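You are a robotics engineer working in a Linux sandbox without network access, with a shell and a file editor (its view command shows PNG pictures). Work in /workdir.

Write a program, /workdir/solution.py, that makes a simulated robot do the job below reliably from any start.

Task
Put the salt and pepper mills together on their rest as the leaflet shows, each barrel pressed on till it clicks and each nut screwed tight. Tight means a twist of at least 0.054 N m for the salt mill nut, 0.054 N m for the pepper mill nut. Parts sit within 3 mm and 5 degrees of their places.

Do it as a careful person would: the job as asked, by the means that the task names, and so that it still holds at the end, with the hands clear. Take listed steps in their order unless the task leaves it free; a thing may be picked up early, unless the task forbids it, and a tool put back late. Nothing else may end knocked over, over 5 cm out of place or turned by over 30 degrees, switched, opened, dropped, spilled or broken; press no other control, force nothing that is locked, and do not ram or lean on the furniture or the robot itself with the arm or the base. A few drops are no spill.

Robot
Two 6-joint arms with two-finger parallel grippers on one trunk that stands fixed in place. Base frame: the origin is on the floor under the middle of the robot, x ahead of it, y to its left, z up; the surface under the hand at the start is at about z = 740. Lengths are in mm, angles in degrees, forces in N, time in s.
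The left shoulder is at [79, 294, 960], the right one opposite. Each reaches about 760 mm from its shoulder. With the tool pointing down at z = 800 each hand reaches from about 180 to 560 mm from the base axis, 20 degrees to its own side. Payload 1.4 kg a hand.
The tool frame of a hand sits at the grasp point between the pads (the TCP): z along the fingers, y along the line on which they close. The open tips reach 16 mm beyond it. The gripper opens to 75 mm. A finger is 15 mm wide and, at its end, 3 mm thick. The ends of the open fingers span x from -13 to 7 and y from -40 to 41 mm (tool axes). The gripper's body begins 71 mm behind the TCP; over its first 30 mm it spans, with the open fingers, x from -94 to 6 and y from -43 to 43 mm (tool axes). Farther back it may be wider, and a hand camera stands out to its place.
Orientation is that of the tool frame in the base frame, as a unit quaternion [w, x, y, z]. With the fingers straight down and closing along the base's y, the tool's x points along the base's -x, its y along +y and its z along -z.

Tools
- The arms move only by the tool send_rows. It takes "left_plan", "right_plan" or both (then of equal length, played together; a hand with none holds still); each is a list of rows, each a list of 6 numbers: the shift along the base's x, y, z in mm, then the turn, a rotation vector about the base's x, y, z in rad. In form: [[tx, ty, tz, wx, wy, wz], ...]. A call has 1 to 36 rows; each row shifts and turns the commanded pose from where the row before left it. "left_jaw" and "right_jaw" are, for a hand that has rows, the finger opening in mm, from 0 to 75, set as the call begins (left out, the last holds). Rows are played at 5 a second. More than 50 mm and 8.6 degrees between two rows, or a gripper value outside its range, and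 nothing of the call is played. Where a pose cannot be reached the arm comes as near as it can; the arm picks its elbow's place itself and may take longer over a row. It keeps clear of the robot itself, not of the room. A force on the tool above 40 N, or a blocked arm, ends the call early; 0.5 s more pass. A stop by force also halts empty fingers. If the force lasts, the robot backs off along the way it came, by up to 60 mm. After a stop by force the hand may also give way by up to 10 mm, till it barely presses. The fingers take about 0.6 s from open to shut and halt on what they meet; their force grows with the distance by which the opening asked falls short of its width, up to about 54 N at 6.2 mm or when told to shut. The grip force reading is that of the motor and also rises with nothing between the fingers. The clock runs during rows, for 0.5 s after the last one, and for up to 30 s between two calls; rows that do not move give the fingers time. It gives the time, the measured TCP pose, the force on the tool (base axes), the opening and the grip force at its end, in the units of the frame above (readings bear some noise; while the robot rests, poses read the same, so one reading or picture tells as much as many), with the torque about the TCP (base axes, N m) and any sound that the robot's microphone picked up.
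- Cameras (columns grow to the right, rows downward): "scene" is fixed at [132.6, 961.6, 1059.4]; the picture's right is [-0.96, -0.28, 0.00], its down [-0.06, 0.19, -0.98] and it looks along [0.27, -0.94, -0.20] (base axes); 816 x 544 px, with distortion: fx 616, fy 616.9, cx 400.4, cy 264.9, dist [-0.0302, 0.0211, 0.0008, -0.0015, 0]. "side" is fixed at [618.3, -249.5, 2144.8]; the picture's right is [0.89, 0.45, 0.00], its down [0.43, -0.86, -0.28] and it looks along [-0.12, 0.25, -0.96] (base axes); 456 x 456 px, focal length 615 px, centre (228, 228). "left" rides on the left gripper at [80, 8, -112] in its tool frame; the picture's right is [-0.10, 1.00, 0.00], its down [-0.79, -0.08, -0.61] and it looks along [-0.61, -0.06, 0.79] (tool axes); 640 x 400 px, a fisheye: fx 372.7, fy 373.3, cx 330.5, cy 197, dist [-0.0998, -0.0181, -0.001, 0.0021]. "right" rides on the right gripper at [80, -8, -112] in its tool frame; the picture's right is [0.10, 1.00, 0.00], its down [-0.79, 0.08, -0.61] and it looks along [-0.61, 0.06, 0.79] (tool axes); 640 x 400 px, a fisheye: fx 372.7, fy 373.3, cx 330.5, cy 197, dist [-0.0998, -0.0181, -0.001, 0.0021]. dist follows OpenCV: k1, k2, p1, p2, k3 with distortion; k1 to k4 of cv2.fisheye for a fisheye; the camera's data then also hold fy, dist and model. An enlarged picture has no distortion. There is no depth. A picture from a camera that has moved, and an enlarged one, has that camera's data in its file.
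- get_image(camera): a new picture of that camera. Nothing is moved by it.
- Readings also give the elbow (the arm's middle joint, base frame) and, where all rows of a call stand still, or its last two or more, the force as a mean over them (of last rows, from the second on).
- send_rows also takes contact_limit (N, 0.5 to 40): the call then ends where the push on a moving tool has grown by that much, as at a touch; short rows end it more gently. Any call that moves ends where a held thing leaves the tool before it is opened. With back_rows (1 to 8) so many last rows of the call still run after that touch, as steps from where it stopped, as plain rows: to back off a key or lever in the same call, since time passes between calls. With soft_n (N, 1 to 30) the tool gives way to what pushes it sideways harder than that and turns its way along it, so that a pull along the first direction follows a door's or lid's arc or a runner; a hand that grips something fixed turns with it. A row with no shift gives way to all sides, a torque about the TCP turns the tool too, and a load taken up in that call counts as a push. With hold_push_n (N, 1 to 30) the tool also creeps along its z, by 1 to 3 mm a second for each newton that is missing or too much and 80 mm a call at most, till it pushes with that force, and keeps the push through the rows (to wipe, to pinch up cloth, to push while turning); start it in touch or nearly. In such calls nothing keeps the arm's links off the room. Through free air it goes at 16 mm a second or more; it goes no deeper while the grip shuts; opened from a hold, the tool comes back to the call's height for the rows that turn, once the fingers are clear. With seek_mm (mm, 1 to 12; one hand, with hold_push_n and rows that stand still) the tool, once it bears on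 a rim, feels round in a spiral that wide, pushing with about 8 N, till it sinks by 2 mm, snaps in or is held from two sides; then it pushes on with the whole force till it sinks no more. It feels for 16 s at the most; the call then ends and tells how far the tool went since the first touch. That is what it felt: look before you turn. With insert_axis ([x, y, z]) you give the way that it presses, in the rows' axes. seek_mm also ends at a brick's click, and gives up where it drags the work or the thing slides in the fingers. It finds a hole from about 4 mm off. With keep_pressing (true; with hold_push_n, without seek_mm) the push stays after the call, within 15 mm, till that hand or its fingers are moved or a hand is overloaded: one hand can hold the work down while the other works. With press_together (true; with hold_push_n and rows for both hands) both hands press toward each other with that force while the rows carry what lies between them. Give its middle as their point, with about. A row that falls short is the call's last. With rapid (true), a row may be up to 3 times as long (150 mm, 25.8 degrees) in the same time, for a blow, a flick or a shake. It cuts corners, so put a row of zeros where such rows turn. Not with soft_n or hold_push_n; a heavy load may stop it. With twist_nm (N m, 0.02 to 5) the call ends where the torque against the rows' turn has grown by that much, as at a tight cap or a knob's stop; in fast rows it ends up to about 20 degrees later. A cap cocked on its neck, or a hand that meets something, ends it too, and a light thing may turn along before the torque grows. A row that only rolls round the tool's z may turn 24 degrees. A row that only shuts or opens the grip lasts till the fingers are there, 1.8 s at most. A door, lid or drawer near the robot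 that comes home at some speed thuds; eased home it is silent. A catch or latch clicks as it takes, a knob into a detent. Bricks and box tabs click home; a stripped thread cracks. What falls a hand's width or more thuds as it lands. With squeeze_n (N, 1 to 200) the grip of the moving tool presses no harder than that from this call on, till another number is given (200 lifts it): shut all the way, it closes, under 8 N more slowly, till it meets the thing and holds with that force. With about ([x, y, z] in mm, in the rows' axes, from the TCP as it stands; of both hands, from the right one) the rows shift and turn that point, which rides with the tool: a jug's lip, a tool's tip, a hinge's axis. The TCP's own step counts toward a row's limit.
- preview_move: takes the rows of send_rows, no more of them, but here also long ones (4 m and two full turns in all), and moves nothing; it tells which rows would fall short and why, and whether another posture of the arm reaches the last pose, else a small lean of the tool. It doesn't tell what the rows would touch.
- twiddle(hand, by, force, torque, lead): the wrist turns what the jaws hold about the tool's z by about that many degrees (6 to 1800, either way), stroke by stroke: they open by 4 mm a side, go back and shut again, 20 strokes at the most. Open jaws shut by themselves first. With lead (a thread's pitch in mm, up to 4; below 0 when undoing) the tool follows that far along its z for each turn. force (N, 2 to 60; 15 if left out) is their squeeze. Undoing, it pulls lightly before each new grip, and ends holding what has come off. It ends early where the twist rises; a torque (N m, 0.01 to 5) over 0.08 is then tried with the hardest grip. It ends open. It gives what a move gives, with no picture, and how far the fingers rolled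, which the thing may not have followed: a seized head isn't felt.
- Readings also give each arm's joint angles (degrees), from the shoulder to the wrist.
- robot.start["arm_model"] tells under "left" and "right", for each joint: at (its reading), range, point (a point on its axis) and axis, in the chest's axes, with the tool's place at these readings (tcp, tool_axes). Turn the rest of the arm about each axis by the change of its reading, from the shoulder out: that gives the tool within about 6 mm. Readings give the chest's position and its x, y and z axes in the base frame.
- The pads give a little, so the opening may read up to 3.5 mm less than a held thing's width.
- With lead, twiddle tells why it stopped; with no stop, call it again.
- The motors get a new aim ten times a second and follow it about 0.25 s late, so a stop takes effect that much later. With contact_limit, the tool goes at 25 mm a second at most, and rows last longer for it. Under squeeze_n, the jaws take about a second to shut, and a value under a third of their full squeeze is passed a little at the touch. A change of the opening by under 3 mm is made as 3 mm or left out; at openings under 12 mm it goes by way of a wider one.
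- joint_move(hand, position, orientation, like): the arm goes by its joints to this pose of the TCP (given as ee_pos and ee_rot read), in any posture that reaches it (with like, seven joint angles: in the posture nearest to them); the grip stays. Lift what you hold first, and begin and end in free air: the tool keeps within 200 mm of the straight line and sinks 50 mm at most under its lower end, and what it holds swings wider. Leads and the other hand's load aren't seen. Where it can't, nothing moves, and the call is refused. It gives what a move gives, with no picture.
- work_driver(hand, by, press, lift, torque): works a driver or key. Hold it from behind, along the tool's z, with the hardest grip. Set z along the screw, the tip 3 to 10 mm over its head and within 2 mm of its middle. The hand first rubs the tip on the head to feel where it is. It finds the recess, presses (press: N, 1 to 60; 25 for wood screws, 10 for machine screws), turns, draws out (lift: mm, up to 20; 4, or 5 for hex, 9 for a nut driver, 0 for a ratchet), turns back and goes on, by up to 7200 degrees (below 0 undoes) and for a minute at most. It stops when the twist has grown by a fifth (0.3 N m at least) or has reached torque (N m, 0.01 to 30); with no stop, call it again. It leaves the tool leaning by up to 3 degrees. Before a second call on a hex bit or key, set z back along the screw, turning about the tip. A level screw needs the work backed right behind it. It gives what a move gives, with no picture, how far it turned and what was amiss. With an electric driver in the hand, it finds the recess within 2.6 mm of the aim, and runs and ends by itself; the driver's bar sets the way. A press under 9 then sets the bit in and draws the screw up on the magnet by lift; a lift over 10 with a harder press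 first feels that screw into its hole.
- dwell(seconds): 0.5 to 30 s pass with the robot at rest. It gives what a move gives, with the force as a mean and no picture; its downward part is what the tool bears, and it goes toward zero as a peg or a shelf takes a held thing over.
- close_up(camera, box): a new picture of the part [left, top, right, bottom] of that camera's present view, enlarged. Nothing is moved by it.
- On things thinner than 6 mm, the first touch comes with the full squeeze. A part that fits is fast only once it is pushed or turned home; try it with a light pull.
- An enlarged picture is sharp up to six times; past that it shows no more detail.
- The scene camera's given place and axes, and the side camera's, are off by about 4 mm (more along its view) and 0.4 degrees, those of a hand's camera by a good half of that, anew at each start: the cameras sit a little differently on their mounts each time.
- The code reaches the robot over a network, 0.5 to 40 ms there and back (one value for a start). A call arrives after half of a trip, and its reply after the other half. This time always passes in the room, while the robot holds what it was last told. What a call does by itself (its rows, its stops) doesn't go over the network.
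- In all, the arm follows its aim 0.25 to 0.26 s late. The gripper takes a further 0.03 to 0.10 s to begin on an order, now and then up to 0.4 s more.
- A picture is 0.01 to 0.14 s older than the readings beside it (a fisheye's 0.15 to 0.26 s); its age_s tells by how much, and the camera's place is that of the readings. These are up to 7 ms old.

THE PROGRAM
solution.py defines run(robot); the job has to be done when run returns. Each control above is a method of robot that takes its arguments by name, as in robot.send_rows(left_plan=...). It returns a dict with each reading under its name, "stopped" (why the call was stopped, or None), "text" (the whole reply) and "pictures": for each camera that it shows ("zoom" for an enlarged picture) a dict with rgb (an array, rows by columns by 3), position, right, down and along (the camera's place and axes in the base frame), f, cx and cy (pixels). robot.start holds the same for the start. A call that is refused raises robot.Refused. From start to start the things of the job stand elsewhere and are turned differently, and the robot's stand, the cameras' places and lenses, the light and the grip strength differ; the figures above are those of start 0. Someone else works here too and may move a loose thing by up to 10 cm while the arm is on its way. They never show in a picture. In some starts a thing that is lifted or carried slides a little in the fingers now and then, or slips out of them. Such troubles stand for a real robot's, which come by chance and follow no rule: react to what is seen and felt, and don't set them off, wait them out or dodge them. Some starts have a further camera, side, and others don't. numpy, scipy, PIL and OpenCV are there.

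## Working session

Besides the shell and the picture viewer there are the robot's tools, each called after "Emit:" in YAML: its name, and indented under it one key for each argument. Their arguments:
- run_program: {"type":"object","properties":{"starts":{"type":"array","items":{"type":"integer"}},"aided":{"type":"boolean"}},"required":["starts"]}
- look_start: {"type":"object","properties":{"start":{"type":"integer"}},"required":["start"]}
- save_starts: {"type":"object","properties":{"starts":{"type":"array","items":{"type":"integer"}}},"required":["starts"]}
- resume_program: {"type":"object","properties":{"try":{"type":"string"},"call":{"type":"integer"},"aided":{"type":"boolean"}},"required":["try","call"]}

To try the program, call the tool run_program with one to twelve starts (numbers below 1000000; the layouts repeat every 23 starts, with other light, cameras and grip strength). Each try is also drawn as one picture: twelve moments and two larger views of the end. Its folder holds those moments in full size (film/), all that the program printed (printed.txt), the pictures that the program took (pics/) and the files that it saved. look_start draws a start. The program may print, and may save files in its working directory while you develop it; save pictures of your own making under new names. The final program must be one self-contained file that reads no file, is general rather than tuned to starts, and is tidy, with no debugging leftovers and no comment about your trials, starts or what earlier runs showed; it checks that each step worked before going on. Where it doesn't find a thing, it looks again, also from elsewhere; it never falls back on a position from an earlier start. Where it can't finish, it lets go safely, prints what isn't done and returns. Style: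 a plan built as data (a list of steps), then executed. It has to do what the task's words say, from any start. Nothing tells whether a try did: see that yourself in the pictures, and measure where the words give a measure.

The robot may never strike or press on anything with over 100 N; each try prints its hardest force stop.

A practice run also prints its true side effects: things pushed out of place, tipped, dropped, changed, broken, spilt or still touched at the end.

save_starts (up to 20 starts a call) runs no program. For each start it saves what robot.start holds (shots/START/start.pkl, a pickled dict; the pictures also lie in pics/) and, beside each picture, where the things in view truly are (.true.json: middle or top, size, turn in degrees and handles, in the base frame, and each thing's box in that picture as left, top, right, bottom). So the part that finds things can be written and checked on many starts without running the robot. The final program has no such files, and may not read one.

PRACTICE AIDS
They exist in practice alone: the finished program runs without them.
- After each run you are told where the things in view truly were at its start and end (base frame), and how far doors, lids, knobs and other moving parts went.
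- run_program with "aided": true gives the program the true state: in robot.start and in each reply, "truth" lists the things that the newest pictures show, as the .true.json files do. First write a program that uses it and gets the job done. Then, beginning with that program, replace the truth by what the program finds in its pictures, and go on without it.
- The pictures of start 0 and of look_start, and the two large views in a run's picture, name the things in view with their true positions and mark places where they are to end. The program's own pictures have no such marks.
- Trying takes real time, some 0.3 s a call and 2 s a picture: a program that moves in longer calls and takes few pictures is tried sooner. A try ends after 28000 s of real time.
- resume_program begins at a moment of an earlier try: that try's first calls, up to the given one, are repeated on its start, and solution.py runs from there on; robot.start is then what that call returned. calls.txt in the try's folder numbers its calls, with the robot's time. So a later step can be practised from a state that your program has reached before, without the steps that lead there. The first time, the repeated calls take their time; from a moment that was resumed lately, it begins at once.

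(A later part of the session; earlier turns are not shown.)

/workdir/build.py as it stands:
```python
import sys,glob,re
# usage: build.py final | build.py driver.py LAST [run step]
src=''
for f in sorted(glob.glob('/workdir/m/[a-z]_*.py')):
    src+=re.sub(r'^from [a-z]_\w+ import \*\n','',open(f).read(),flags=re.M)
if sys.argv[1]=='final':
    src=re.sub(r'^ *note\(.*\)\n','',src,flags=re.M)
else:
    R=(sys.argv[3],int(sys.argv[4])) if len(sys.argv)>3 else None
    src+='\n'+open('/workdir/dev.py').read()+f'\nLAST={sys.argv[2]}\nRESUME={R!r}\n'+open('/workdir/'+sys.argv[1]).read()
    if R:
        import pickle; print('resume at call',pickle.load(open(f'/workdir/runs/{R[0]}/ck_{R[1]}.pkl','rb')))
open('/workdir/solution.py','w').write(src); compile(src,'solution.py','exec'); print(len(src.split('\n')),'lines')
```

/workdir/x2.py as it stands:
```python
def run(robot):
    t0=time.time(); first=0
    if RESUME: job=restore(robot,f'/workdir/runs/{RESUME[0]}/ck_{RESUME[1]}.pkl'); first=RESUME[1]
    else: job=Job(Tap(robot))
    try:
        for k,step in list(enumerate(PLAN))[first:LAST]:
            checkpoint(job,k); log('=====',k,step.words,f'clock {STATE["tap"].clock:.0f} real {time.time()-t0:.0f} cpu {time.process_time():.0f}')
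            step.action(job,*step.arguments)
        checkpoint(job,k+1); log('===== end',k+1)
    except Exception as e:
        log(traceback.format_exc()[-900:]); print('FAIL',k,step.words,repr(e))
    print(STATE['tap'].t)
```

Emit:
run_program:
  starts: [0,10]

```text
start 0: the program ran to its end; ended at 108 s after 94 calls; force stops 0; side effects: none; picture: runs/015_start0/film.png
truly, at the start (base frame, mm): mill rest middle [354.0, 15.0, 750.0], turned -165.0 degrees; salt mill foot middle [583.0, -258.0, 754.0], turned -120.0 degrees; salt mill shaft middle [590.0, -157.0, 828.0], turned -90.0 degrees; salt burr ring middle [470.0, 184.0, 751.0], turned 86.0 degrees; spacer sleeve middle [567.0, -7.0, 751.0], turned 97.0 degrees; guide collar middle [751.0, -186.0, 749.0], turned 84.0 degrees; salt mill head middle [519.0, 86.0, 758.0], turned 162.0 degrees; pepper mill foot middle [566.0, 411.0, 754.0], turned -169.0 degrees; pepper mill shaft middle [589.0, -93.0, 828.0], turned -65.0 degrees; pepper burr ring middle [722.0, -90.0, 751.0], turned 174.0 degrees; spacer sleeve middle [620.0, 149.0, 751.0], turned -43.0 degrees; guide collar middle [600.0, 79.0, 749.0], turned -129.0 degrees; pepper mill head middle [248.0, 246.0, 758.0], turned 40.0 degrees; salt mill barrel middle [510.0, 293.0, 766.0], turned -31.0 degrees; salt mill nut middle [377.0, -98.0, 749.0], turned -57.0 degrees; pepper mill barrel middle [457.0, -206.0, 766.0], turned -91.0 degrees
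truly, at the end (base frame, mm): mill rest middle [354.0, 15.0, 750.0], turned -165.0 degrees; salt mill foot middle [583.0, -258.0, 754.0], turned -120.0 degrees; salt mill shaft middle [590.0, -157.0, 828.0], turned -90.0 degrees; salt burr ring middle [470.0, 184.0, 751.0], turned 86.0 degrees; spacer sleeve middle [567.0, -7.0, 751.0], turned 97.0 degrees; guide collar middle [751.0, -186.0, 749.0], turned 84.0 degrees; salt mill head middle [519.0, 86.0, 758.0], turned 162.0 degrees; pepper mill foot middle [566.0, 411.0, 754.0], turned -169.0 degrees; pepper mill shaft middle [589.0, -93.0, 828.0], turned -65.0 degrees; pepper burr ring middle [722.0, -90.0, 751.0], turned 174.0 degrees; spacer sleeve middle [620.0, 149.0, 751.0], turned -43.0 degrees; guide collar middle [600.0, 79.0, 749.0], turned -129.0 degrees; pepper mill head middle [248.0, 246.0, 758.0], turned 40.0 degrees; salt mill barrel middle [510.0, 293.0, 766.0], turned -31.0 degrees; salt mill nut middle [377.0, -98.0, 749.0], turned -57.0 degrees; pepper mill barrel middle [457.0, -206.0, 766.0], turned -91.0 degrees
{'send_rows': [32, 33.50000000000002], 'close_up': [62, 64.39999999999995]}

start 10: the program ran to its end; ended at 111 s after 91 calls; force stops 0; side effects: none; picture: runs/015_start10/film.png
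truly, at the start (base frame, mm): mill rest middle [337.0, -176.0, 750.0], turned 26.0 degrees; salt mill foot middle [463.0, -462.0, 754.0], turned -66.0 degrees; salt mill shaft middle [560.0, -413.0, 828.0], turned -117.0 degrees; salt burr ring middle [518.0, 41.0, 751.0], turned 118.0 degrees; spacer sleeve middle [487.0, -309.0, 751.0], turned 134.0 degrees; guide collar middle [726.0, -389.0, 749.0], turned -156.0 degrees; salt mill head middle [338.0, -19.0, 758.0], turned 6.0 degrees; pepper mill foot middle [433.0, -21.0, 754.0], turned 83.0 degrees; pepper mill shaft middle [589.0, -356.0, 828.0], turned -92.0 degrees; pepper burr ring middle [617.0, -99.0, 751.0], turned 92.0 degrees; spacer sleeve middle [597.0, -526.0, 751.0], turned 38.0 degrees; guide collar middle [608.0, 72.0, 749.0], turned 81.0 degrees; pepper mill head middle [561.0, 156.0, 758.0], turned 153.0 degrees; salt mill barrel middle [384.0, 211.0, 766.0], turned -132.0 degrees; salt mill nut middle [379.0, -345.0, 749.0], turned -153.0 degrees; pepper mill barrel middle [523.0, -149.0, 766.0], turned 128.0 degrees
truly, at the end (base frame, mm): mill rest middle [337.0, -176.0, 750.0], turned 26.0 degrees; salt mill foot middle [463.0, -462.0, 754.0], turned -66.0 degrees; salt mill shaft middle [560.0, -413.0, 828.0], turned -117.0 degrees; salt burr ring middle [518.0, 41.0, 751.0], turned 118.0 degrees; spacer sleeve middle [487.0, -309.0, 751.0], turned 134.0 degrees; guide collar middle [726.0, -389.0, 749.0], turned -156.0 degrees; salt mill head middle [338.0, -19.0, 758.0], turned 6.0 degrees; pepper mill foot middle [433.0, -21.0, 754.0], turned 83.0 degrees; pepper mill shaft middle [589.0, -356.0, 828.0], turned -92.0 degrees; pepper burr ring middle [617.0, -99.0, 751.0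], turned 92.0 degrees; spacer sleeve middle [597.0, -526.0, 751.0], turned 38.0 degrees; guide collar middle [608.0, 72.0, 749.0], turned 81.0 degrees; pepper mill head middle [561.0, 156.0, 758.0], turned 153.0 degrees; salt mill barrel middle [384.0, 211.0, 766.0], turned -132.0 degrees; salt mill nut middle [379.0, -345.0, 749.0], turned -153.0 degrees; pepper mill barrel middle [523.0, -149.0, 766.0], turned 128.0 degrees
{'send_rows': [32, 33.5], 'close_up': [59, 64.29999999999995]}
```

```bash
cd /workdir; ls; wc -l m/*.py dev.py x2.py build.py; cat runs/015_start0/log.txt | head -150
```

```text
build.py
cal2.py
calib.pkl
calib.py
calib2.pkl
det.pkl
dev.py
errm.py
errm2.py
lay.py
m
mont.py
old
par.pkl
pics
runs
shapes0.py
shots
solution.py
src
start0
survey.pkl
t_a.py
t_arm.py
t_cal.py
t_det.py
t_det2.py
t_det3.py
t_fin.py
t_fin2.py
t_ov.py
tapio.py
x1.py
x2.py
  187 m/a_geometry.py
  283 m/b_shapes.py
  226 m/c_vision.py
  178 m/d_belief.py
  109 m/e_arm.py
  239 m/f_scene.py
  238 m/g_planner.py
  277 m/h_job.py
   72 dev.py
   12 x2.py
   13 build.py
 1834 total
[0] ===== 0 find the rest clock 0 real 0 cpu 1
[2] v1 r see fingers 0.81 s5 n158 d[-4.2 -0.1  0.3  0.1  0.5] 
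[4] v2 l see fingers 0.85 s1 n158 d[ 0.1  0.7  0.4 -0.   0.3] 
[14] v3 inspect rest 0.88 at [353.6  -0.8] -> [('rest', 0.78, 14.6), ('rest', 0.52, 7.8)]
[14] v3 r see rest 0.78 s3 n386 d[-0.2 -0.4 -7.4 -1.8  1. ] 
[14] ===== 1 calibrate the arms clock 21 real 16 cpu 2
[16] v4 r see rest 0.80 s9 n522 d[ 2.3  1.1  4.8  0.1 -0.7] 
[18] v5 r see rest 0.75 s11 n510 d[ 0.6  1.  -0.2 -0.3 -0.4] 
[20] v6 r see rest 0.77 s12 n513 d[-1.   1.3  1.1  0.6  0.3] 
[21] v7 r see fingers 0.80 s5 n158 d[-0.1 -0.5 -0.2 -0.   0.1] 
[24] v8 l see rest 0.78 s3 n514 d[ 4.6  0.4  5.  -0.9 -1.8] 
[26] v9 l see rest 0.76 s3 n514 d[-0.9  1.8 -0.5  0.3  0.2] 
[28] v10 l see rest 0.79 s7 n510 d[ 0.4 -0.7  2.5 -0.  -0.4] 
[29] v11 l see fingers 0.82 s2 n158 d[ 0.  -0.   0.  -0.   0.4] 
[29] ===== 2 find the parts clock 42 real 33 cpu 4
[31] v12 l see rest 0.86 s2 n410 d[-0.7  1.6 -0.1  0.3  0.1] 
[32] v13 inspect head 0.95 at [517.9  76.2] -> [('head', 0.85, 7.9)]
[32] v13 l see head 0.85 s2 n133 d[-0.   0.   0.3  0.   0.6] 
[32]     key 71.0 now 71.0 peak 16 next 12 world 71.1
[33] v14 inspect ring 0.83 at [470.8 175.5] -> [('ring', 0.86, 9.5)]
[33] v14 l see ring 0.86 s1 n188 d[ 0.  -0.1 -0.2 -0.3 -0.3] 
[33]     key 92.0 now 92.0 peak 30 next 13 world 92.0
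[34] v15 inspect head 0.72 at [249.2 239.8] -> [('head', 0.78, 6.9)]
[34] v15 l see head 0.79 s3 n126 d[ 0.2 -0.1  0.6 -0.2 -0.5] 
[34]     key 38.0 now 38.0 peak 27 next 21 world 37.9
[35] v16 inspect nut 0.69 at [297.4 165.9] -> [('nut', 0.65, 4.6)]
[35] v16 l see nut 0.65 s0 n161 d[ 0.   0.  -0.   0.  -0.4] 
[37] v17 l see head 0.96 s7 n135 d[ 1.6  2.6  1.9  0.2 -0.2] 
[37]     key 71.0 now 70.5 peak 13 next 12 world 71.1
[37] v17 l see ring 0.83 s2 n193 d[ 0.9  0.2 -0.6 -0.2 -0.1] 
[37]     key 91.5 now 118.5 peak 34 next 25 world 91.5
[38] v18 inspect collar 0.66 at [599.   68.2] -> [('collar', 0.83, 10.9)]
[38] v18 l see collar 0.83 s0 n263 d[ 0.  -0.   0.2 -0.1  0.1] 
[39] v19 inspect barrel 0.61 at [716.9 247.8] -> [('barrel', 0.53, 4.4), ('barrel', 0.46, 3.3), ('holder', 0.41, 3.0)]
[39] v19 l see barrel 0.51 s1 n201 d[-0.7 -0.3  1.1  0.2 -0.1] 
[40] v20 inspect sleeve 0.69 at [620.5 138.8] -> [('sleeve', 0.9, 7.9), ('holder', 0.44, 3.1)]
[40] v20 l see sleeve 0.89 s0 n239 d[-0.1 -0.   0.5 -0.2 -0. ] 
[41] v21 inspect ring 0.46 at [771.6 117.9] -> [('holder', 0.42, 3.2)]
[43] v22 l see barrel 0.53 s6 n192 d[ 1.5  2.2  1.2 -0.1 -0.2] 
[43] v22 l see head 0.98 s0 n132 d[-2.5  0.2  0.1  0.  -0. ] MOVED
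[43]     key 71.0 now 71.0 peak 19 next 17 world 70.9
[43] v22 l see collar 0.77 s5 n259 d[ 0.1  0.1 -1.6  0.1  0.1] 
[43] v22 l see sleeve 0.74 s1 n236 d[ 0.1 -0.1 -0.2  0.2  0.1] 
[44] v23 inspect ring 0.73 at [ 718.6 -100.8] -> [('ring', 0.75, 7.3)]
[44] v23 l see ring 0.74 s3 n166 d[ 0.  -0.1 -2.5 -0.1  0.2] 
[44]     key 58.5 now 58.5 peak 5 next 4 world 58.5
[45] v24 inspect sleeve 0.80 at [563.5 -17.1] -> [('sleeve', 0.91, 7.9)]
[45] v24 l see sleeve 0.92 s0 n225 d[-0.  -0.   0.1 -0.3  0.1] 
[46] v25 inspect ring 0.47 at [764.3 119.1] -> [('holder', 0.5, 4.6), ('holder', 0.45, 3.6), ('barrel', 0.38, 2.4)]
[48] v26 l see barrel 0.40 s3 n266 d[-0.8  1.5 -1.1 -0.3  0.1] 
[48] v26 l see collar 0.79 s6 n259 d[-0.8 -0.1 -0.3 -0.1  0.1] 
[48] v26 l see sleeve 0.81 s5 n234 d[ 0.1 -0.1 -0.6 -0.2 -0.1] 
[50] v27 l see barrel 0.17 s2 n385 d[ 0.9 -1.2  1.2  0.1 -0.1] 
[51] v28 inspect foot 0.63 at [565.6 402. ] -> []
[52] v29 inspect barrel 0.54 at [801.4 508.5] -> [('holder', 0.5, 4.1), ('barrel', 0.44, 3.4), ('holder', 0.42, 3.1)]
[53] v30 inspect barrel 0.50 at [790.5 220.6] -> [('holder', 0.43, 3.4), ('barrel', 0.44, 3.0), ('barrel', 0.39, 2.3)]
[54] v31 inspect nut 0.46 at [795.6 192.4] -> []
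[55] v32 inspect sleeve 0.45 at [764.6 374.8] -> [('holder', 0.39, 2.6), ('holder', 0.37, 2.3)]
[57] v33 l see barrel 0.22 s2 n212 d[-0.2 -2.2  1.4 -0.3 -0.1] 
[58] v34 inspect barrel 0.86 at [473.6 305.2] -> [('barrel', 0.84, 12.7)]
[58] v34 l see barrel 0.84 s1 n358 d[ 0.  -0.  -0.9  0.1  0.3] 
[59] v35 inspect foot 0.63 at [567.2 400.4] -> [('foot', 0.65, 11.0)]
[59] v35 l see foot 0.65 s1 n573 d[ 0.1  0.  -0.   0.  -0.3] 
[59]     key 88.5 now 88.5 peak 20 next 18 world 88.5
[60] v36 inspect barrel 0.59 at [708.7 229.3] -> [('barrel', 0.47, 3.2), ('holder', 0.39, 2.5)]
[61] v37 inspect barrel 0.56 at [786.9 219.6] -> [('holder', 0.45, 3.7), ('barrel', 0.46, 3.4), ('barrel', 0.42, 2.8)]
[62] v38 inspect sleeve 0.47 at [760.9 373. ] -> [('holder', 0.42, 3.1)]
[64] v39 l see barrel 0.38 s12 n157 d[ 9.5 11.9  0.3 -0.3 -0.1] MOVED
[64] v39 l see barrel 0.81 s2 n396 d[-2.2  2.6 -0.6  0.3  0.4] MOVED
[64] v39 l see foot 0.61 s10 n566 d[-1.7  2.8 -0.5  0.4  0.3] 
[64]     key 88.5 now 89.0 peak 17 next 13 world 88.5
[65] v40 inspect barrel 0.60 at [757.3 308.2] -> [('barrel', 0.42, 2.9), ('holder', 0.39, 2.6), ('holder', 0.37, 2.2)]
[66] v41 inspect barrel 0.57 at [720.7 499.2] -> [('holder', 0.38, 2.4), ('holder', 0.38, 2.3)]
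[67] v42 inspect barrel 0.50 at [712.2 228.8] -> [('holder', 0.39, 2.6), ('barrel', 0.39, 2.4), ('barrel', 0.38, 2.3)]
[68] v43 inspect sleeve 0.46 at [769.3 372.4] -> [('holder', 0.46, 3.9), ('holder', 0.38, 2.3)]
[70] v44 l see barrel 0.77 s1 n401 d[ 0.2  1.  -0.4  0.  -0.1] 
[70] v44 l see head 0.74 s1 n127 d[ 0.2 -0.3 -0.8  0.1  0.1] 
[70]     key 38.5 now 40.5 peak 33 next 29 world 38.5
[70] v44 l see foot 0.56 s1 n347 d[-0.1  0.2 -0.5  0.2  0.3] 
[70]     key 88.5 now 103.0 peak 8 next 6 world 88.5
[73] v45 r see rest 0.83 s4 n358 d[0.3 1.4 0.4 0.2 0.2] 
[73] v45 r see sleeve 0.64 s1 n130 d[ 5.1  2.5 -0.4 -0.7  0.1] MOVED
[74] v46 inspect nut 0.63 at [ 376.3 -105. ] -> [('nut', 0.63, 4.3)]
[74] v46 r see nut 0.61 s1 n165 d[-0.  -0.1  1.1 -0.9 -0.1] 
[76] v47 r see head 0.98 s14 n96 d[ 5.8  1.   1.9 -0.  -0.3] 
[76]     key 71.0 now 71.0 peak 20 next 19 world 70.8
[76] v47 r see ring 0.58 s3 n177 d[ 8.6  2.1 -0.3 -0.7  0.1] MOVED
[76]     key 58.5 now 136.5 peak 15 next 9 world 58.8
[76] v47 r see nut 0.61 s1 n156 d[ 0.5 -0.2 -1.1  0.3 -0.8] 
[76] v47 r see sleeve 0.75 s2 n224 d[ 0.7 -0.5 -0.8 -0.8 -0.1] 
[77] v48 inspect holder 0.92 at [ 588.4 -133.6] -> [('holder', 0.9, 12.0), ('holder', 0.6, 6.5)]
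[77] v48 r see holder 0.90 s3 n172 d[-0.  -0.1  0.8 -0.4  0.1] 
[78] v49 r see shaft 0.43 s4 n310 d[ 1.4 -0.4 -0.6 -0.2  0.9] 
[78]     key 82.0 now 82.0 peak 200 next 163 world 172.3
[79] v50 r see shaft 0.67 s8 n329 d[ 1.5  0.4  0.3 -0.1 -0.6] 
[79]     key 25.0 now 25.0 peak 165 next 135 world 115.3
[80] v51 inspect barrel 0.72 at [ 456.1 -173.3] -> [('barrel', 0.78, 10.9)]
[80] v51 r see barrel 0.78 s5 n325 d[-0.   0.   1.6  0.   0. ] 
[81] v52 inspect collar 0.44 at [ 752.9 -194.2] -> [('collar', 0.73, 7.2)]
[81] v52 r see collar 0.73 s0 n174 d[ 0.4 -0.1  0.  -0.3  0.2] 
[83] v53 r see shaft 0.68 s13 n428 d[ 1.7 -0.6  1.2 -0.1 -1.2] 
[83]     key 85.0 now 85.5 peak 158 next 150 world 175.3
[83] v53 r see shaft 0.72 s11 n400 d[ 1.4 -0.1 -0.4  0.2 -0. ] 
[83]     key 24.0 now 14.5 peak 179 next 169 world 114.3
[83] v53 r see ring 0.84 s1 n123 d[-4.3  1.8  0.1 -0.3  0.3] MOVED
[83]     key 58.5 now 67.0 peak 11 next 7 world 58.9
[83] v53 r see holder 0.96 s1 n164 d[ 0.1 -0.1  0.  -0.1  0.1] 
[83] v53 r see collar 0.75 s1 n192 d[-2.9  2.3  0.2 -0.3  0.3] MOVED
[83] v53 r see collar 0.59 s2 n172 d[ 0.1  0.1  0.3 -0.2  0.1] 
[83] v53 r see sleeve 0.76 s0 n227 d[-2.7  1.6 -0.3 -0.3  0.2] MOVED
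[84] v54 inspect foot 0.63 at [ 579.2 -265.2] -> [('foot', 0.71, 12.5), ('ring', 0.37, 1.9)]
[84] v54 r see foot 0.71 s1 n549 d[-0.1 -0.1  0.3 -0.3  0.3] 
[84]     key 60.5 now 60.5 peak 37 next 15 world 60.6
[86] v55 r see shaft 0.64 s7 n431 d[-1.5 -2.7  0.7 -0.2 -0. ] 
[86]     key 85.0 now 83.0 peak 178 next 162 world 175.2
[86] v55 r see shaft 0.69 s3 n400 d[ 0.4  0.2 -0.8  0.1 -0.1] 
[86]     key 22.0 now 16.0 peak 176 next 168 world 112.2
[86] v55 r see ring 0.82 s1 n130 d[-0.5 -0.4  0.6  0.1  0.1] 
[86]     key 173.5 now 174.5 peak 13 next 12 world 173.9
[86] v55 r see holder 0.95 s5 n164 d[-0.4  0.1 -0.1  0.  -0. ] 
[86] v55 r see collar 0.69 s3 n164 d[ 0.8 -0.4 -0.3 -0.1 -0.1] 
[86] v55 r see sleeve 0.85 s0 n233 d[-0.3 -0.1  0.2 -0.2  0. ] 
[88] v56 r see foot 0.63 s5 n561 d[0.8 3.6 0.2 0.  0. ] 
[88]     key 60.5 now 112.5 peak 19 next 17 world 60.6
[88] v56 r see collar 0.68 s1 n248 d[-1.6 -0.9 -1.4 -0.1  0.1] MOVED
[90] v57 r see foot 0.60 s3 n566 d[ 0.4  2.  -0.8 -0.   0.1] 
[90]     key 60.5 now 112.5 peak 19 next 14 world 60.6
[92] v58 r see barrel 0.81 s0 n239 d[-0.3 -0.1  0.2  0.1  0. ] 
[92] v58 r see foot 0.53 s17 n440 d[ 2.2  0.8 -0.5 -0.3 -0.2] 
[92]     key 60.5 now 106.0 peak 12 next 8 world 60.6
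[94] THING barrel [711.  217.9 766.5] key 75 sup [0.51, 0.53, 0.4, 0.17, 0.22, 0.38] tone [-0.2]
[94] THING barrel [508.7 283.9 766.3] key 150 sup [0.84, 0.81, 0.77] tone [0.8]
[94] THING barrel [ 452.7 -213.9  766.3] key 90 sup [0.78, 0.81] tone [-1.1]
[94] THING collar [595.   71.9 749.5] key -0 sup [0.83, 0.77, 0.79, 0.75] tone [-0.1]
[94] THING collar [ 744.8 -194.5  749.4] key 0 sup [0.73, 0.59, 0.69, 0.68] tone [-0.1]
[94] THING foot [566.8 401.  754. ] key 88 sup [0.65, 0.61, 0.56] tone [-4.]
[94] THING foot [ 576.9 -266.1  754.1] key 61 sup [0.71, 0.63, 0.6, 0.53] tone [-0.]
[94] THING head [516.2  76.9 758.2] key 71 sup [0.85, 0.96, 0.98, 0.98] tone [0.3]
[94] THING head [246.9 238.4 758. ] key 38 sup [0.79, 0.74] tone [-2.2]
[94] THING holder [ 585.4 -131.9  749. ] key 90 sup [0.9, 0.96, 0.95] tone []
[94] THING nut [296.2 165.2 749. ] key 0 sup [0.65] tone [-2.6]
[94] THING nut [ 374.9 -106.9  749. ] key 0 sup [0.61, 0.61] tone [-0.3]
[94] THING rest [352.9   7.1 749.9] key -165 sup [0.78, 0.8, 0.75, 0.77, 0.78, 0.76, 0.79, 0.86, 0.83] tone []
[94] THING ring [469.4 176.1 751. ] key 91 sup [0.86, 0.83] tone [0.4]
[94] THING ring [717.8 -96.9 751. ] key 174 sup [0.74, 0.58, 0.84, 0.82] tone [-0.8]
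[94] THING shaft [ 586.3 -163.8  828.6] key 175 sup [0.43, 0.68, 0.64] tone [0.7]
[94] THING shaft [586.  -99.5 828. ] key 112 sup [0.67, 0.72, 0.69] tone [-0.5]
[94] THING sleeve [618.4 140.  751. ] key 0 sup [0.89, 0.74, 0.81] tone [-2.9]
[94] THING sleeve [562.3 -14.4 751. ] key 0 sup [0.92, 0.64, 0.75, 0.76, 0.85] tone [-3.8]
[94] right [-7.2 -5.8 -6.6 -0.2 -0.3 -0.3] [-0.1 -0.3 -0.8 -0.5 -1.3 -1.7] [  77.    -8.  -112.4]
```

```bash
cd /workdir; cat m/a_geometry.py m/b_shapes.py
```

```text
"""Put the salt and pepper mills together on their rest.

The hand cameras find the parts by fitting edge models to enlarged pictures. The same fits calibrate
the soft arms as they work. The job is a list of steps; each is planned, done and then checked by eye.
Lengths are in mm, forces in N and angles in rad unless a name says otherwise.
"""
import itertools
import re
from collections import namedtuple

import cv2
import numpy as np
from scipy.linalg import block_diag
from scipy.ndimage import gaussian_filter1d
from scipy.spatial import ConvexHull, cKDTree
from scipy.spatial.distance import cdist
from scipy.spatial.transform import Rotation

DEG = np.pi / 180
TABLE = 740.0
UP = np.array([0.0, 0.0, 1.0])


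class Trouble(Exception):
    """A move or a check did not come out as planned."""


# ---------------------------------------------------------------- rigid motions

def unit(v):
    return v / (np.linalg.norm(v, axis=-1, keepdims=True) + 1e-12)


def wrap(angle, period=2 * np.pi):
    return (angle + period / 2) % period - period / 2


def spin(axis, angle):
    """Poses that turn about a coordinate axis, one for each angle."""
    angle = np.asarray(angle, float)
    i, j = (axis + 1) % 3, (axis + 2) % 3
    out = np.zeros(angle.shape + (4, 4))
    out[..., axis, axis] = out[..., 3, 3] = 1
    out[..., i, i] = out[..., j, j] = np.cos(angle)
    out[..., j, i] = np.sin(angle)
    out[..., i, j] = -np.sin(angle)
    return out


def shift(x=0.0, y=0.0, z=0.0):
    """Poses that shift, one for each set of distances."""
    x, y, z = np.broadcast_arrays(x, y, z)
    out = np.zeros(x.shape + (4, 4)) + np.eye(4)
    out[..., 0, 3], out[..., 1, 3], out[..., 2, 3] = x, y, z
    return out


def pose(position, rotation):
    out = np.eye(4)
    out[:3, :3], out[:3, 3] = rotation, position
    return out


def inverse(T):
    out = np.array(T)
    out[..., :3, :3] = np.swapaxes(T[..., :3, :3], -1, -2)
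    out[..., :3, 3] = -np.einsum('...ji,...j->...i', T[..., :3, :3], T[..., :3, 3])
    return out


def carry(T, points):
    """The points as moved by each pose."""
    return points @ np.swapaxes(T[..., :3, :3], -1, -2) + T[..., None, :3, 3]


def from_twist(x):
    return pose(x[:3], cv2.Rodrigues(np.array(x[3:], float))[0])


def to_twist(T):
    return np.r_[T[:3, 3], Rotation.from_matrix(T[:3, :3]).as_rotvec()]


def adjoint(T):
    """Takes a small twist from the frame T to the frame that T is given in."""
    out = np.zeros((6, 6))
    out[:3, :3] = out[3:, 3:] = T[:3, :3]
    out[:3, 3:] = np.cross(T[:3, 3], T[:3, :3].T).T
    return out


def between(A, B, part):
    """The pose that lies this part of the way from A to B."""
    return A @ from_twist(to_twist(inverse(A) @ B) * part)


def aligned(T, axis):
    """T, turned about its origin by the least angle that puts its z along the axis."""
    turn = np.cross(T[:3, 2], axis)
    turn = unit(turn) * np.arctan2(np.linalg.norm(turn), T[:3, 2] @ axis)
    return pose(T[:3, 3], cv2.Rodrigues(turn)[0] @ T[:3, :3])


def tilt(T):
    return np.arccos(np.clip(T[2, 2], -1, 1))


def heading(T):
    return np.arctan2(T[1, 0], T[0, 0])


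def tool_turn(yaw, pitch):
    """The tool pointing down, then leant by pitch toward the direction yaw."""
    return spin(2, yaw) @ spin(1, np.pi - pitch)


# ---------------------------------------------------------------- the arms' build

SIDES = {'left': -1, 'right': 1}
JOINT_LOW = np.array([-148, -88, 2, -88, 2, -118]) * DEG
JOINT_HIGH = np.array([173, 118, 175, 88, 178, 118]) * DEG
STIFFNESS = np.array([80, 80, 80, 11, 10, 10]) * 1000.0
UPPER_ARM, FOREARM, WRIST, HAND = 264.0, np.array([-60.0, 0, 245]), 74.0, np.array([44.0, 0, 166.5])
MASSES = (0, 1.47, 1.0, 0.47, 0.4, 0.6)


def shoulder(side):
    return np.array([60.0, -300.0 * SIDES[side], 960.0])


def links(side, q):
    """The frames of the six joints and of the tool, for each set of joint angles."""
    m = SIDES[side]
    frames = [shift(*shoulder(side)) @ spin(2, m * q[..., 0])]
    frames.append(frames[-1] @ shift(x=20) @ spin(1, q[..., 1]))
    frames.append(frames[-1] @ shift(z=UPPER_ARM) @ spin(1, q[..., 2]))
    frames.append(frames[-1] @ shift(*FOREARM) @ spin(1, q[..., 3]))
    frames.append(frames[-1] @ shift(z=WRIST) @ spin(0, m * (q[..., 4] - np.pi / 2)))
    frames.append(frames[-1] @ spin(2, m * q[..., 5]))
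    frames.append(frames[-1] @ shift(*HAND))
    return frames


def forward(side, q):
    return links(side, q)[-1]


def joint_twists(side, q):
    """One column for each joint: the twist, in base axes about the origin, that a turn of it gives."""
    m = SIDES[side]
    frames = links(side, q)
    axes = np.array([s * F[:3, k] for F, k, s in zip(frames, (2, 1, 1, 1, 0, 2), (m, 1, 1, 1, m, m))])
    return np.r_[np.cross([F[:3, 3] for F in frames[:6]], axes).T, axes.T]


def jacobian(side, q):
    """One column for each joint: the shift of the TCP and the turn of the tool, in base axes."""
    return adjoint(shift(*-forward(side, q)[:3, 3])) @ joint_twists(side, q)


def gravity_torques(side, q):
    at = [F[:3, 3] for F in links(side, q)]
    centres = [at[0], (at[1] + at[2]) / 2, (at[2] + at[3]) / 2, 0.3 * at[3] + 0.7 * at[4], at[4],
               carry(forward(side, q), np.array([[-38.0, 0, -100]]))[0]]
    twists = joint_twists(side, q)
    rise = twists[2] + np.cross(twists[3:].T[None], np.array(centres)[:, None])[..., 2]
    return -9.81e-3 * (np.tril(rise) * np.array(MASSES)[:, None]).sum(0)


def joints_for(side, T):
    """Joint angles for each tool pose, and the room that they leave: below 0 it is out of reach."""
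    m = SIDES[side]
    wrist = T[..., :3, 3] - T[..., :3, :3] @ HAND - shoulder(side)
    swing = np.arctan2(wrist[..., 1], wrist[..., 0])
    L = spin(2, -swing) @ T
    nod = np.arctan2(L[..., 0, 2], L[..., 2, 2]) % (2 * np.pi)
    out = np.hypot(wrist[..., 0], wrist[..., 1]) - 20 - WRIST * np.sin(nod)
    high = wrist[..., 2] - WRIST * np.cos(nod)
    length = np.linalg.norm(FOREARM)
    cosine = (out ** 2 + high ** 2 - UPPER_ARM ** 2 - length ** 2) / (2 * UPPER_ARM * length)
    bend = np.arccos(np.clip(cosine, -1, 1))
    q2 = np.arctan2(out, high) - np.arctan2(length * np.sin(bend), UPPER_ARM + length * np.cos(bend))
    q3 = bend + np.arctan2(-FOREARM[0], FOREARM[2])
    q = np.stack([m * swing, q2, q3, nod - q2 - q3, np.pi / 2 - m * np.arcsin(np.clip(L[..., 1, 2], -1, 1)),
                  m * np.arctan2(L[..., 1, 0], L[..., 1, 1])], -1)
    room = np.minimum(q - JOINT_LOW, JOINT_HIGH - q).min(-1)
    return q, np.minimum(room, np.where(cosine < 1, bend - 8 * DEG, -1))
from a_geometry import *


# ---------------------------------------------------------------- shapes of the things

Edges = namedtuple('Edges', 'points tangents')


def pick_edges(edges, chosen):
    return Edges(edges.points[chosen], edges.tangents[chosen])


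def join_edges(parts):
    return Edges(*(np.concatenate(field) for field in zip(*parts)))


def moved_edges(T, edges):
    return Edges(carry(T, edges.points), edges.tangents @ np.swapaxes(T[..., :3, :3], -1, -2))


def polyline(corners, step=1.0):
    """Edge samples along straight lines from corner to corner."""
    parts = []
    for a, b in itertools.pairwise(np.array(corners, float)):
        count = max(1, round(np.linalg.norm(b - a) / step))
        parts.append(Edges(a + (b - a) * ((np.arange(count) + 0.5) / count)[:, None], np.tile(unit(b - a), (count, 1))))
    return join_edges(parts)


def arc(centre, radius, step, start=0.0, sweep=2 * np.pi):
    count = max(3, round(radius * sweep / step))
    a = start + sweep * (np.arange(count) + 0.5) / count
    return Edges(centre + radius * np.c_[np.cos(a), np.sin(a), 0 * a], np.c_[-np.sin(a), np.cos(a), 0 * a])


def grid(*axes):
    return np.stack(np.meshgrid(*axes, indexing='ij'), -1).reshape(-1, len(axes))


def box_corners(low, high):
    return grid(*zip(low, high)).astype(float)


def box_edges(low, high, eye, step=1.0):
    """The edges of a box that border on a face turned to the eye."""
    parts = []
    for a, b in itertools.combinations(box_corners(low, high), 2):
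        shared = a == b
        if shared.sum() == 2 and (shared & np.where(a == low, eye < a, eye > a)).any():
            parts.append(polyline([a, b], step))
    return join_edges(parts)


def evened(edges, eye, centre, step):
    """One sample at the most for each small cell of the view from the eye."""
    cells = np.round(unit(edges.points - eye) * np.linalg.norm(eye - centre) / step) @ [1, 4e3, 16e6]
    return pick_edges(edges, np.sort(np.unique(cells, return_index=True)[1]))


class Hull:
    """The convex hull of some corners."""

    def __init__(self, corners):
        self.corners = np.array(corners, float)
        self.planes = np.unique(np.round(ConvexHull(corners).equations, 4), axis=0)

    def distance(self, points):
        return (points @ self.planes[:, :3].T + self.planes[:, 3]).max(-1)

    def hides(self, eye, points, grow=-0.1):
        slope = (points - eye) @ self.planes[:, :3].T
        slope[np.abs(slope) < 1e-9] = 1e-9
        cut = (grow - self.planes[:, :3] @ eye - self.planes[:, 3]) / slope
        return np.where(slope < 0, cut, 0).max(1) < np.where(slope > 0, cut, 1).min(1).clip(None, 1)


class Block(Hull):
    """A box with the lines that mark it out in a picture; they repeat every period round its z."""
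    round = False
    key_period = None

    def __init__(self, low, high, lines, period):
        super().__init__(box_corners(low, high))
        self.lines, self.period = join_edges(lines), period
        self.centre, self.restings = self.corners.mean(0), [np.eye(4)]
        self.skin = grid(*(np.linspace(a, b, round((b - a) / 10) + 1) for a, b in zip(low[:2], high[:2])), high[2:])

    def edges(self, eye, key=None):
        return self.lines


class Lathe:
    """A turned part, given by its section as (radius, height) corners, counter-clockwise.

    A keyed part also has features that repeat every key_period round its axis; key(eye) gives their edges.
    The bands (radius, bottom, top) are the cylinders that the hand has to keep clear of.
    """
    round = True

    def __init__(self, section, key=None, key_period=None, bands=None):
        self.section = np.array(section, float)
        self.key, self.key_period = key, key_period
        self.radius, self.height = self.section.max(0)
        self.bands = bands or [(self.radius, 0, self.height)]
        self.corners = box_corners((-self.radius, -self.radius, 0), (self.radius, self.radius, self.height))
        self.centre = self.corners.mean(0)
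        self.sides = np.roll(self.section, -1, 0) - self.section
        self.normals = unit(self.sides[:, ::-1] * [1, -1])
        self.sharp = (self.normals * np.roll(self.normals, 1, 0)).sum(1) < 0.85
        self.step = min(1.3, self.radius / 12)
        self.side_of, self.part_of = self._spread(np.linalg.norm(self.sides, axis=1) / self.step)
        self.corner_of, turn = self._spread(self.section[:, 0] * 2 * np.pi / self.step)
        self.angle_of = 2 * np.pi * turn
        self.solid = np.zeros((int(self.height * 10) + 21, int(self.radius * 10) + 11), np.uint8)
        cv2.fillPoly(self.solid, [np.round((self.section + [0, 1]) * 10).astype(np.int32)], 1)
        self.solid = cv2.erode(self.solid, np.ones((3, 3), np.uint8))
        self.skin = np.concatenate([arc((0, 0, z), radius, 9).points for radius, bottom, top in self.bands
                                    for z in np.linspace(bottom, top, int((top - bottom) / 9) + 2)])
        self.restings = self._restings()

    def _restings(self):
        """The ways in which it can lie on a level top, upright first."""
        heights, radii = np.nonzero(self.solid)
        balance = np.array([0, np.average(heights, weights=radii) / 10 - 1])
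        hull, poses = ConvexHull(np.r_[self.section, self.section * [-1, 1]]), []
        for (a, b), (out, up, offset) in zip(hull.points[hull.simplices], hull.equations):
            if out > -1e-6 and (balance - a) @ (b - a) > 0 > (balance - b) @ (b - a):
                poses.append(shift(z=-offset) @ spin(1, np.arctan2(abs(out), -up)))
        return [shift(x=-carry(T, self.centre[None])[0, 0]) @ T for T in sorted(poses, key=tilt)]

    @staticmethod
    def _spread(counts):
        counts = np.ceil(counts).astype(int)
        return np.repeat(np.arange(len(counts)), counts), np.concatenate([(np.arange(n) + 0.5) / max(n, 1) for n in counts])

    def hides(self, eye, points):
        ray = unit(eye - points)
        a = np.maximum((ray[:, :2] ** 2).sum(1), 1e-6)
        b = (ray[:, :2] * points[:, :2]).sum(1) / a
        half = np.sqrt(np.maximum(b ** 2 - ((points[:, :2] ** 2).sum(1) - self.radius ** 2) / a, 0))
        ends = np.sort((np.array([0, self.height]) - points[:, 2:]) / (ray[:, 2:] + 1e-9), axis=1)
        first, last = np.maximum(np.maximum(-b - half, ends[:, 0]), 0.5), np.minimum(-b + half, ends[:, 1])
        X = points[:, None] + ray[:, None] * (first[:, None] + (last - first)[:, None] * np.linspace(0, 1, 24) ** 1.5)[..., None]
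        rows = np.clip(X[..., 2] * 10 + 10.5, 0, self.solid.shape[0] - 1).astype(int)
        columns = np.minimum(np.hypot(X[..., 0], X[..., 1]) * 10 + 0.5, self.solid.shape[1] - 1).astype(int)
        return (last > first) & self.solid[rows, columns].any(1)

    def turned_edges(self, eye):
        """The outline and the creases of the turned body, hidden or not."""
        out, bearing = np.hypot(eye[0], eye[1]), np.arctan2(eye[1], eye[0])
        at = self.section[self.side_of] + self.sides[self.side_of] * self.part_of[:, None]
        normal = self.normals[self.side_of]
        cosine = (at[:, 0] * normal[:, 0] - normal[:, 1] * (eye[2] - at[:, 1])) / (normal[:, 0] * out + 1e-9)
        grazed = (np.abs(cosine) < 1) & (normal[:, 0] > 0)
        along = unit(self.sides[self.side_of[grazed]])
        parts = []
        for sign in (1, -1):
            a = bearing + sign * np.arccos(cosine[grazed])
            parts.append(Edges(*(np.c_[v[:, 0] * np.cos(a), v[:, 0] * np.sin(a), v[:, 1]] for v in (at[grazed], along))))
        at = self.section[self.corner_of]
        to_eye = np.c_[out * np.cos(self.angle_of - bearing) - at[:, 0], eye[2] - at[:, 1]]
        after, before = ((to_eye * self.normals[self.corner_of - k]).sum(1) > 0 for k in (0, 1))
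        shown = (after != before) | (self.sharp[self.corner_of] & after)
        at, a = at[shown], self.angle_of[shown]
        parts.append(Edges(np.c_[at[:, 0] * np.cos(a), at[:, 0] * np.sin(a), at[:, 1]], np.c_[-np.sin(a), np.cos(a), 0 * a]))
        return join_edges(parts)

    def edges(self, eye, key=None):
        edges = self.turned_edges(eye)
        return evened(pick_edges(edges, ~self.hides(eye, edges.points)), eye, self.centre, self.step)

    def key_edges(self, eye, angle):
        turns = spin(2, angle + np.arange(0, 2 * np.pi - 0.01, self.key_period))
        return join_edges([moved_edges(T, self.key(self, eye @ T[:3, :3])) for T in turns])

    def distance(self, points):
        out, best = np.hypot(points[..., 0], points[..., 1]), np.inf
        for radius, bottom, top in self.bands:
            a, b = out - radius, np.maximum(bottom - points[..., 2], points[..., 2] - top)
            best = np.minimum(best, np.hypot(np.maximum(a, 0), np.maximum(b, 0)) + np.minimum(np.maximum(a, b), 0))
        return best


class Shaft(Lathe):
    """The shaft: turned at both ends, with a square bar between them."""

    def edges(self, eye, key=None):
        edges = super().edges(eye)
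        if key is None:
            return edges
        z = edges.points[:, 2]
        return join_edges([pick_edges(edges, (z < BAR_BOTTOM - 0.1) | (z > BAR_TOP + 0.1)), self.key_edges(eye, key)])


def slot_edges(shape, eye):
    """The walls of a slot in the foot's spigot."""
    parts = []
    for y in (-SLOT / 2, SLOT / 2):
        parts.append(polyline([(18, y, 28), (21.3, y, 28)], 0.4))
        if eye[1] * y < y * y:
            parts.append(polyline([(17, y, 20), (22.3, y, 20)], 0.8))
        for x in (17, 22.3):
            if eye[1] * y < y * y or (eye[0] > x) == (x > 20):
                parts.append(polyline([(x, y, 20), (x, y, 27)], 0.8))
    edges = join_edges(parts)
    return pick_edges(edges, ~shape.hides(eye, edges.points + 6 * unit(eye - edges.points)))


def lug_edges(shape, eye):
    edges = box_edges((16.9, -LUG / 2, LUG_BOTTOM), (LUG_OUT, LUG / 2, LUG_TOP), eye, 0.5)
    return pick_edges(edges, ~shape.hides(eye, edges.points))


def square_hole_edges(shape, eye):
    return polyline([(SQUARE / 2, -SQUARE / 2, 36), (SQUARE / 2, SQUARE / 2, 36)], 0.4)


def bar_edges(shape, eye):
    a = BAR / 2
    edges = join_edges([polyline([(a, a, BAR_BOTTOM), (a, a, BAR_TOP)], 1.1), polyline([(a, -a, BAR_TOP), (a, a, BAR_TOP)], 1.1)])
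    return pick_edges(edges, np.full(len(edges.points), eye[0] > a or eye[1] > a))


def rounded_rectangle(a, b, z, radius):
    lines = []
    for k, (x, y) in enumerate(((1, 1), (-1, 1), (-1, -1), (1, -1))):
        lines.append(arc((x * (a - radius), y * (b - radius), z), radius, 2.0, k * np.pi / 2, np.pi / 2))
        ends = [(x * a, radius - b, z), (x * a, b - radius, z)] if x == y else [(radius - a, y * b, z), (a - radius, y * b, z)]
        lines.append(polyline(ends, 2.0))
    return lines


def rest_lines():
    """The rest's outline, its two recesses and the dot beside each."""
    circles = [arc((x + dx, y, 20), radius, 2.0) for x in (-50, 50) for dx, y, radius in ((0, 9.5, 28.15), (-28, -36, 8))]
    return rounded_rectangle(100, 52, 20, 12.4) + circles


def finger_lines():
    """The outline of the open fingertips as the hand's camera sees it."""
    corners = (((5.2, 37.5, 12.7), (-6.6, 37.5, 11.7), (-27.1, 37.5, -15.7)),
               ((5.55, 40.23, 13.5), (5.9, 41.83, 3.3), (6.5, 44.37, -13.7)), ((5.2, 37.7, 12.7), (5.2, 38.9, 12.7)))
    return [polyline(np.array(line) * (1, sign, 1), step) for sign in (-1, 1) for line, step in zip(corners, (1, 1, 0.2))]


SLOT, LUG, LUG_BOTTOM, LUG_TOP, LUG_OUT, SQUARE = 6.0, 5.0, 8.0, 15.0, 21.5, 7.2
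BAR, BAR_BOTTOM, BAR_TOP = 6.0, 28.0, 138.0
SHAPES = {
    'rest': Block((-100, -52, 0), (100, 52, 20), rest_lines(), 2 * np.pi),
    'holder': Block((-62, -26, 0), (62, 26, 18), rounded_rectangle(62, 26, 18, 5), np.pi),
    'fingers': Block((-28, -45, -16), (7, 45, 16), finger_lines(), 2 * np.pi),
    'foot': Lathe([(12.3, 0), (26.2, 0), (27, 0.8), (27, 20), (22.5, 20), (22.5, 27), (21.5, 28), (18.25, 28), (17.25, 27),
                   (17.25, 12), (12.3, 12)], slot_edges, np.pi, [(27, 0, 20), (22.5, 20, 28)]),
    'shaft': Shaft([(0, 0), (2.2, 0), (3, 0.8), (3, 4), (11, 4), (11, 9), (5.5, 28), (3.6, BAR_BOTTOM), (3.6, BAR_TOP),
                    (2.4, BAR_TOP), (2.4, 149.3), (1.7, 150), (0, 150)], bar_edges, np.pi / 2, [(11, 4, 28), (4.2, 0, 150)]),
    'ring': Lathe([(13, 0), (16.2, 0), (17, 0.8), (17, 22), (10.5, 22), (10.5, 14), (12.3, 0.8)], lug_edges, np.pi,
                  [(17, 0, 22), (LUG_OUT, LUG_BOTTOM, LUG_TOP)]),
    'sleeve': Lathe([(5.5, 0), (7.5, 0), (7.5, 22), (5.5, 22), (4.5, 21), (4.5, 1)]),
    'barrel': Lathe([(23.8, 0), (27, 0), (27, 12), (25.8, 20), (24, 28), (22.9, 36), (22.2, 44), (22.05, 52), (22.5, 60),
                     (23.4, 68), (24.8, 76), (25.5, 81), (25, 84), (16, 84), (16, 60), (17.3, 10), (23.8, 10)],
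                    bands=[(27, 0, 24), (24, 24, 72), (25.5, 72, 84)]),
    'collar': Lathe([(6, 0), (14.2, 0), (15, 0.8), (15, 7), (21, 7), (21, 10), (12, 10), (12, 18), (11, 19), (4.5, 19),
                     (4.5, 1.5)], bands=[(21, 0, 10), (12, 10, 19)]),
    'head': Lathe([(0, 0), (24, 0), (25.2, 3), (25.7, 7), (25.9, 12), (26, 17), (25.35, 22), (23.9, 26), (21.55, 29),
                   (18.8, 32), (11, 34.7), (6, 35.7), (0, 36)], square_hole_edges, np.pi / 2),
    'nut': Lathe([(0, 0), (7.3, 0), (7.3, 3), (9.8, 5), (9.8, 15), (7, 18), (0, 18)]),
}

# How each part is handled. seat: its height over the floor of the recess. marks: the heights above the seat
# at which it is lined up, each with the thing that it enters next. let_go: the height from which it slides
# home by itself. grip: the height on the part at which it is taken. width: its width there.
Handling = namedtuple('Handling', 'seat marks let_go grip width')
PARTS = {
    'foot': Handling(0, [(14, 'rest')], 0, 17.5, 54),
    'shaft': Handling(3, [(32, 'foot'), (9, 'foot')], 0, 72, 6),
    'ring': Handling(12, [(148, 'shaft'), (21, 'foot')], 4, 19, 34),
    'sleeve': Handling(31, [(128, 'shaft')], 10, 13, 15),
    'barrel': Handling(20, [(142, 'shaft'), (19, 'foot')], 0, 46, 46),
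    'collar': Handling(97, [(62, 'shaft'), (12, 'barrel')], 0, 18, 24),
    'head': Handling(107, [(52, 'shaft')], 0, 14, 52),
    'nut': Handling(143, [(16, 'shaft')], 0, 12, 19.6),
}
HOVER = 40
```

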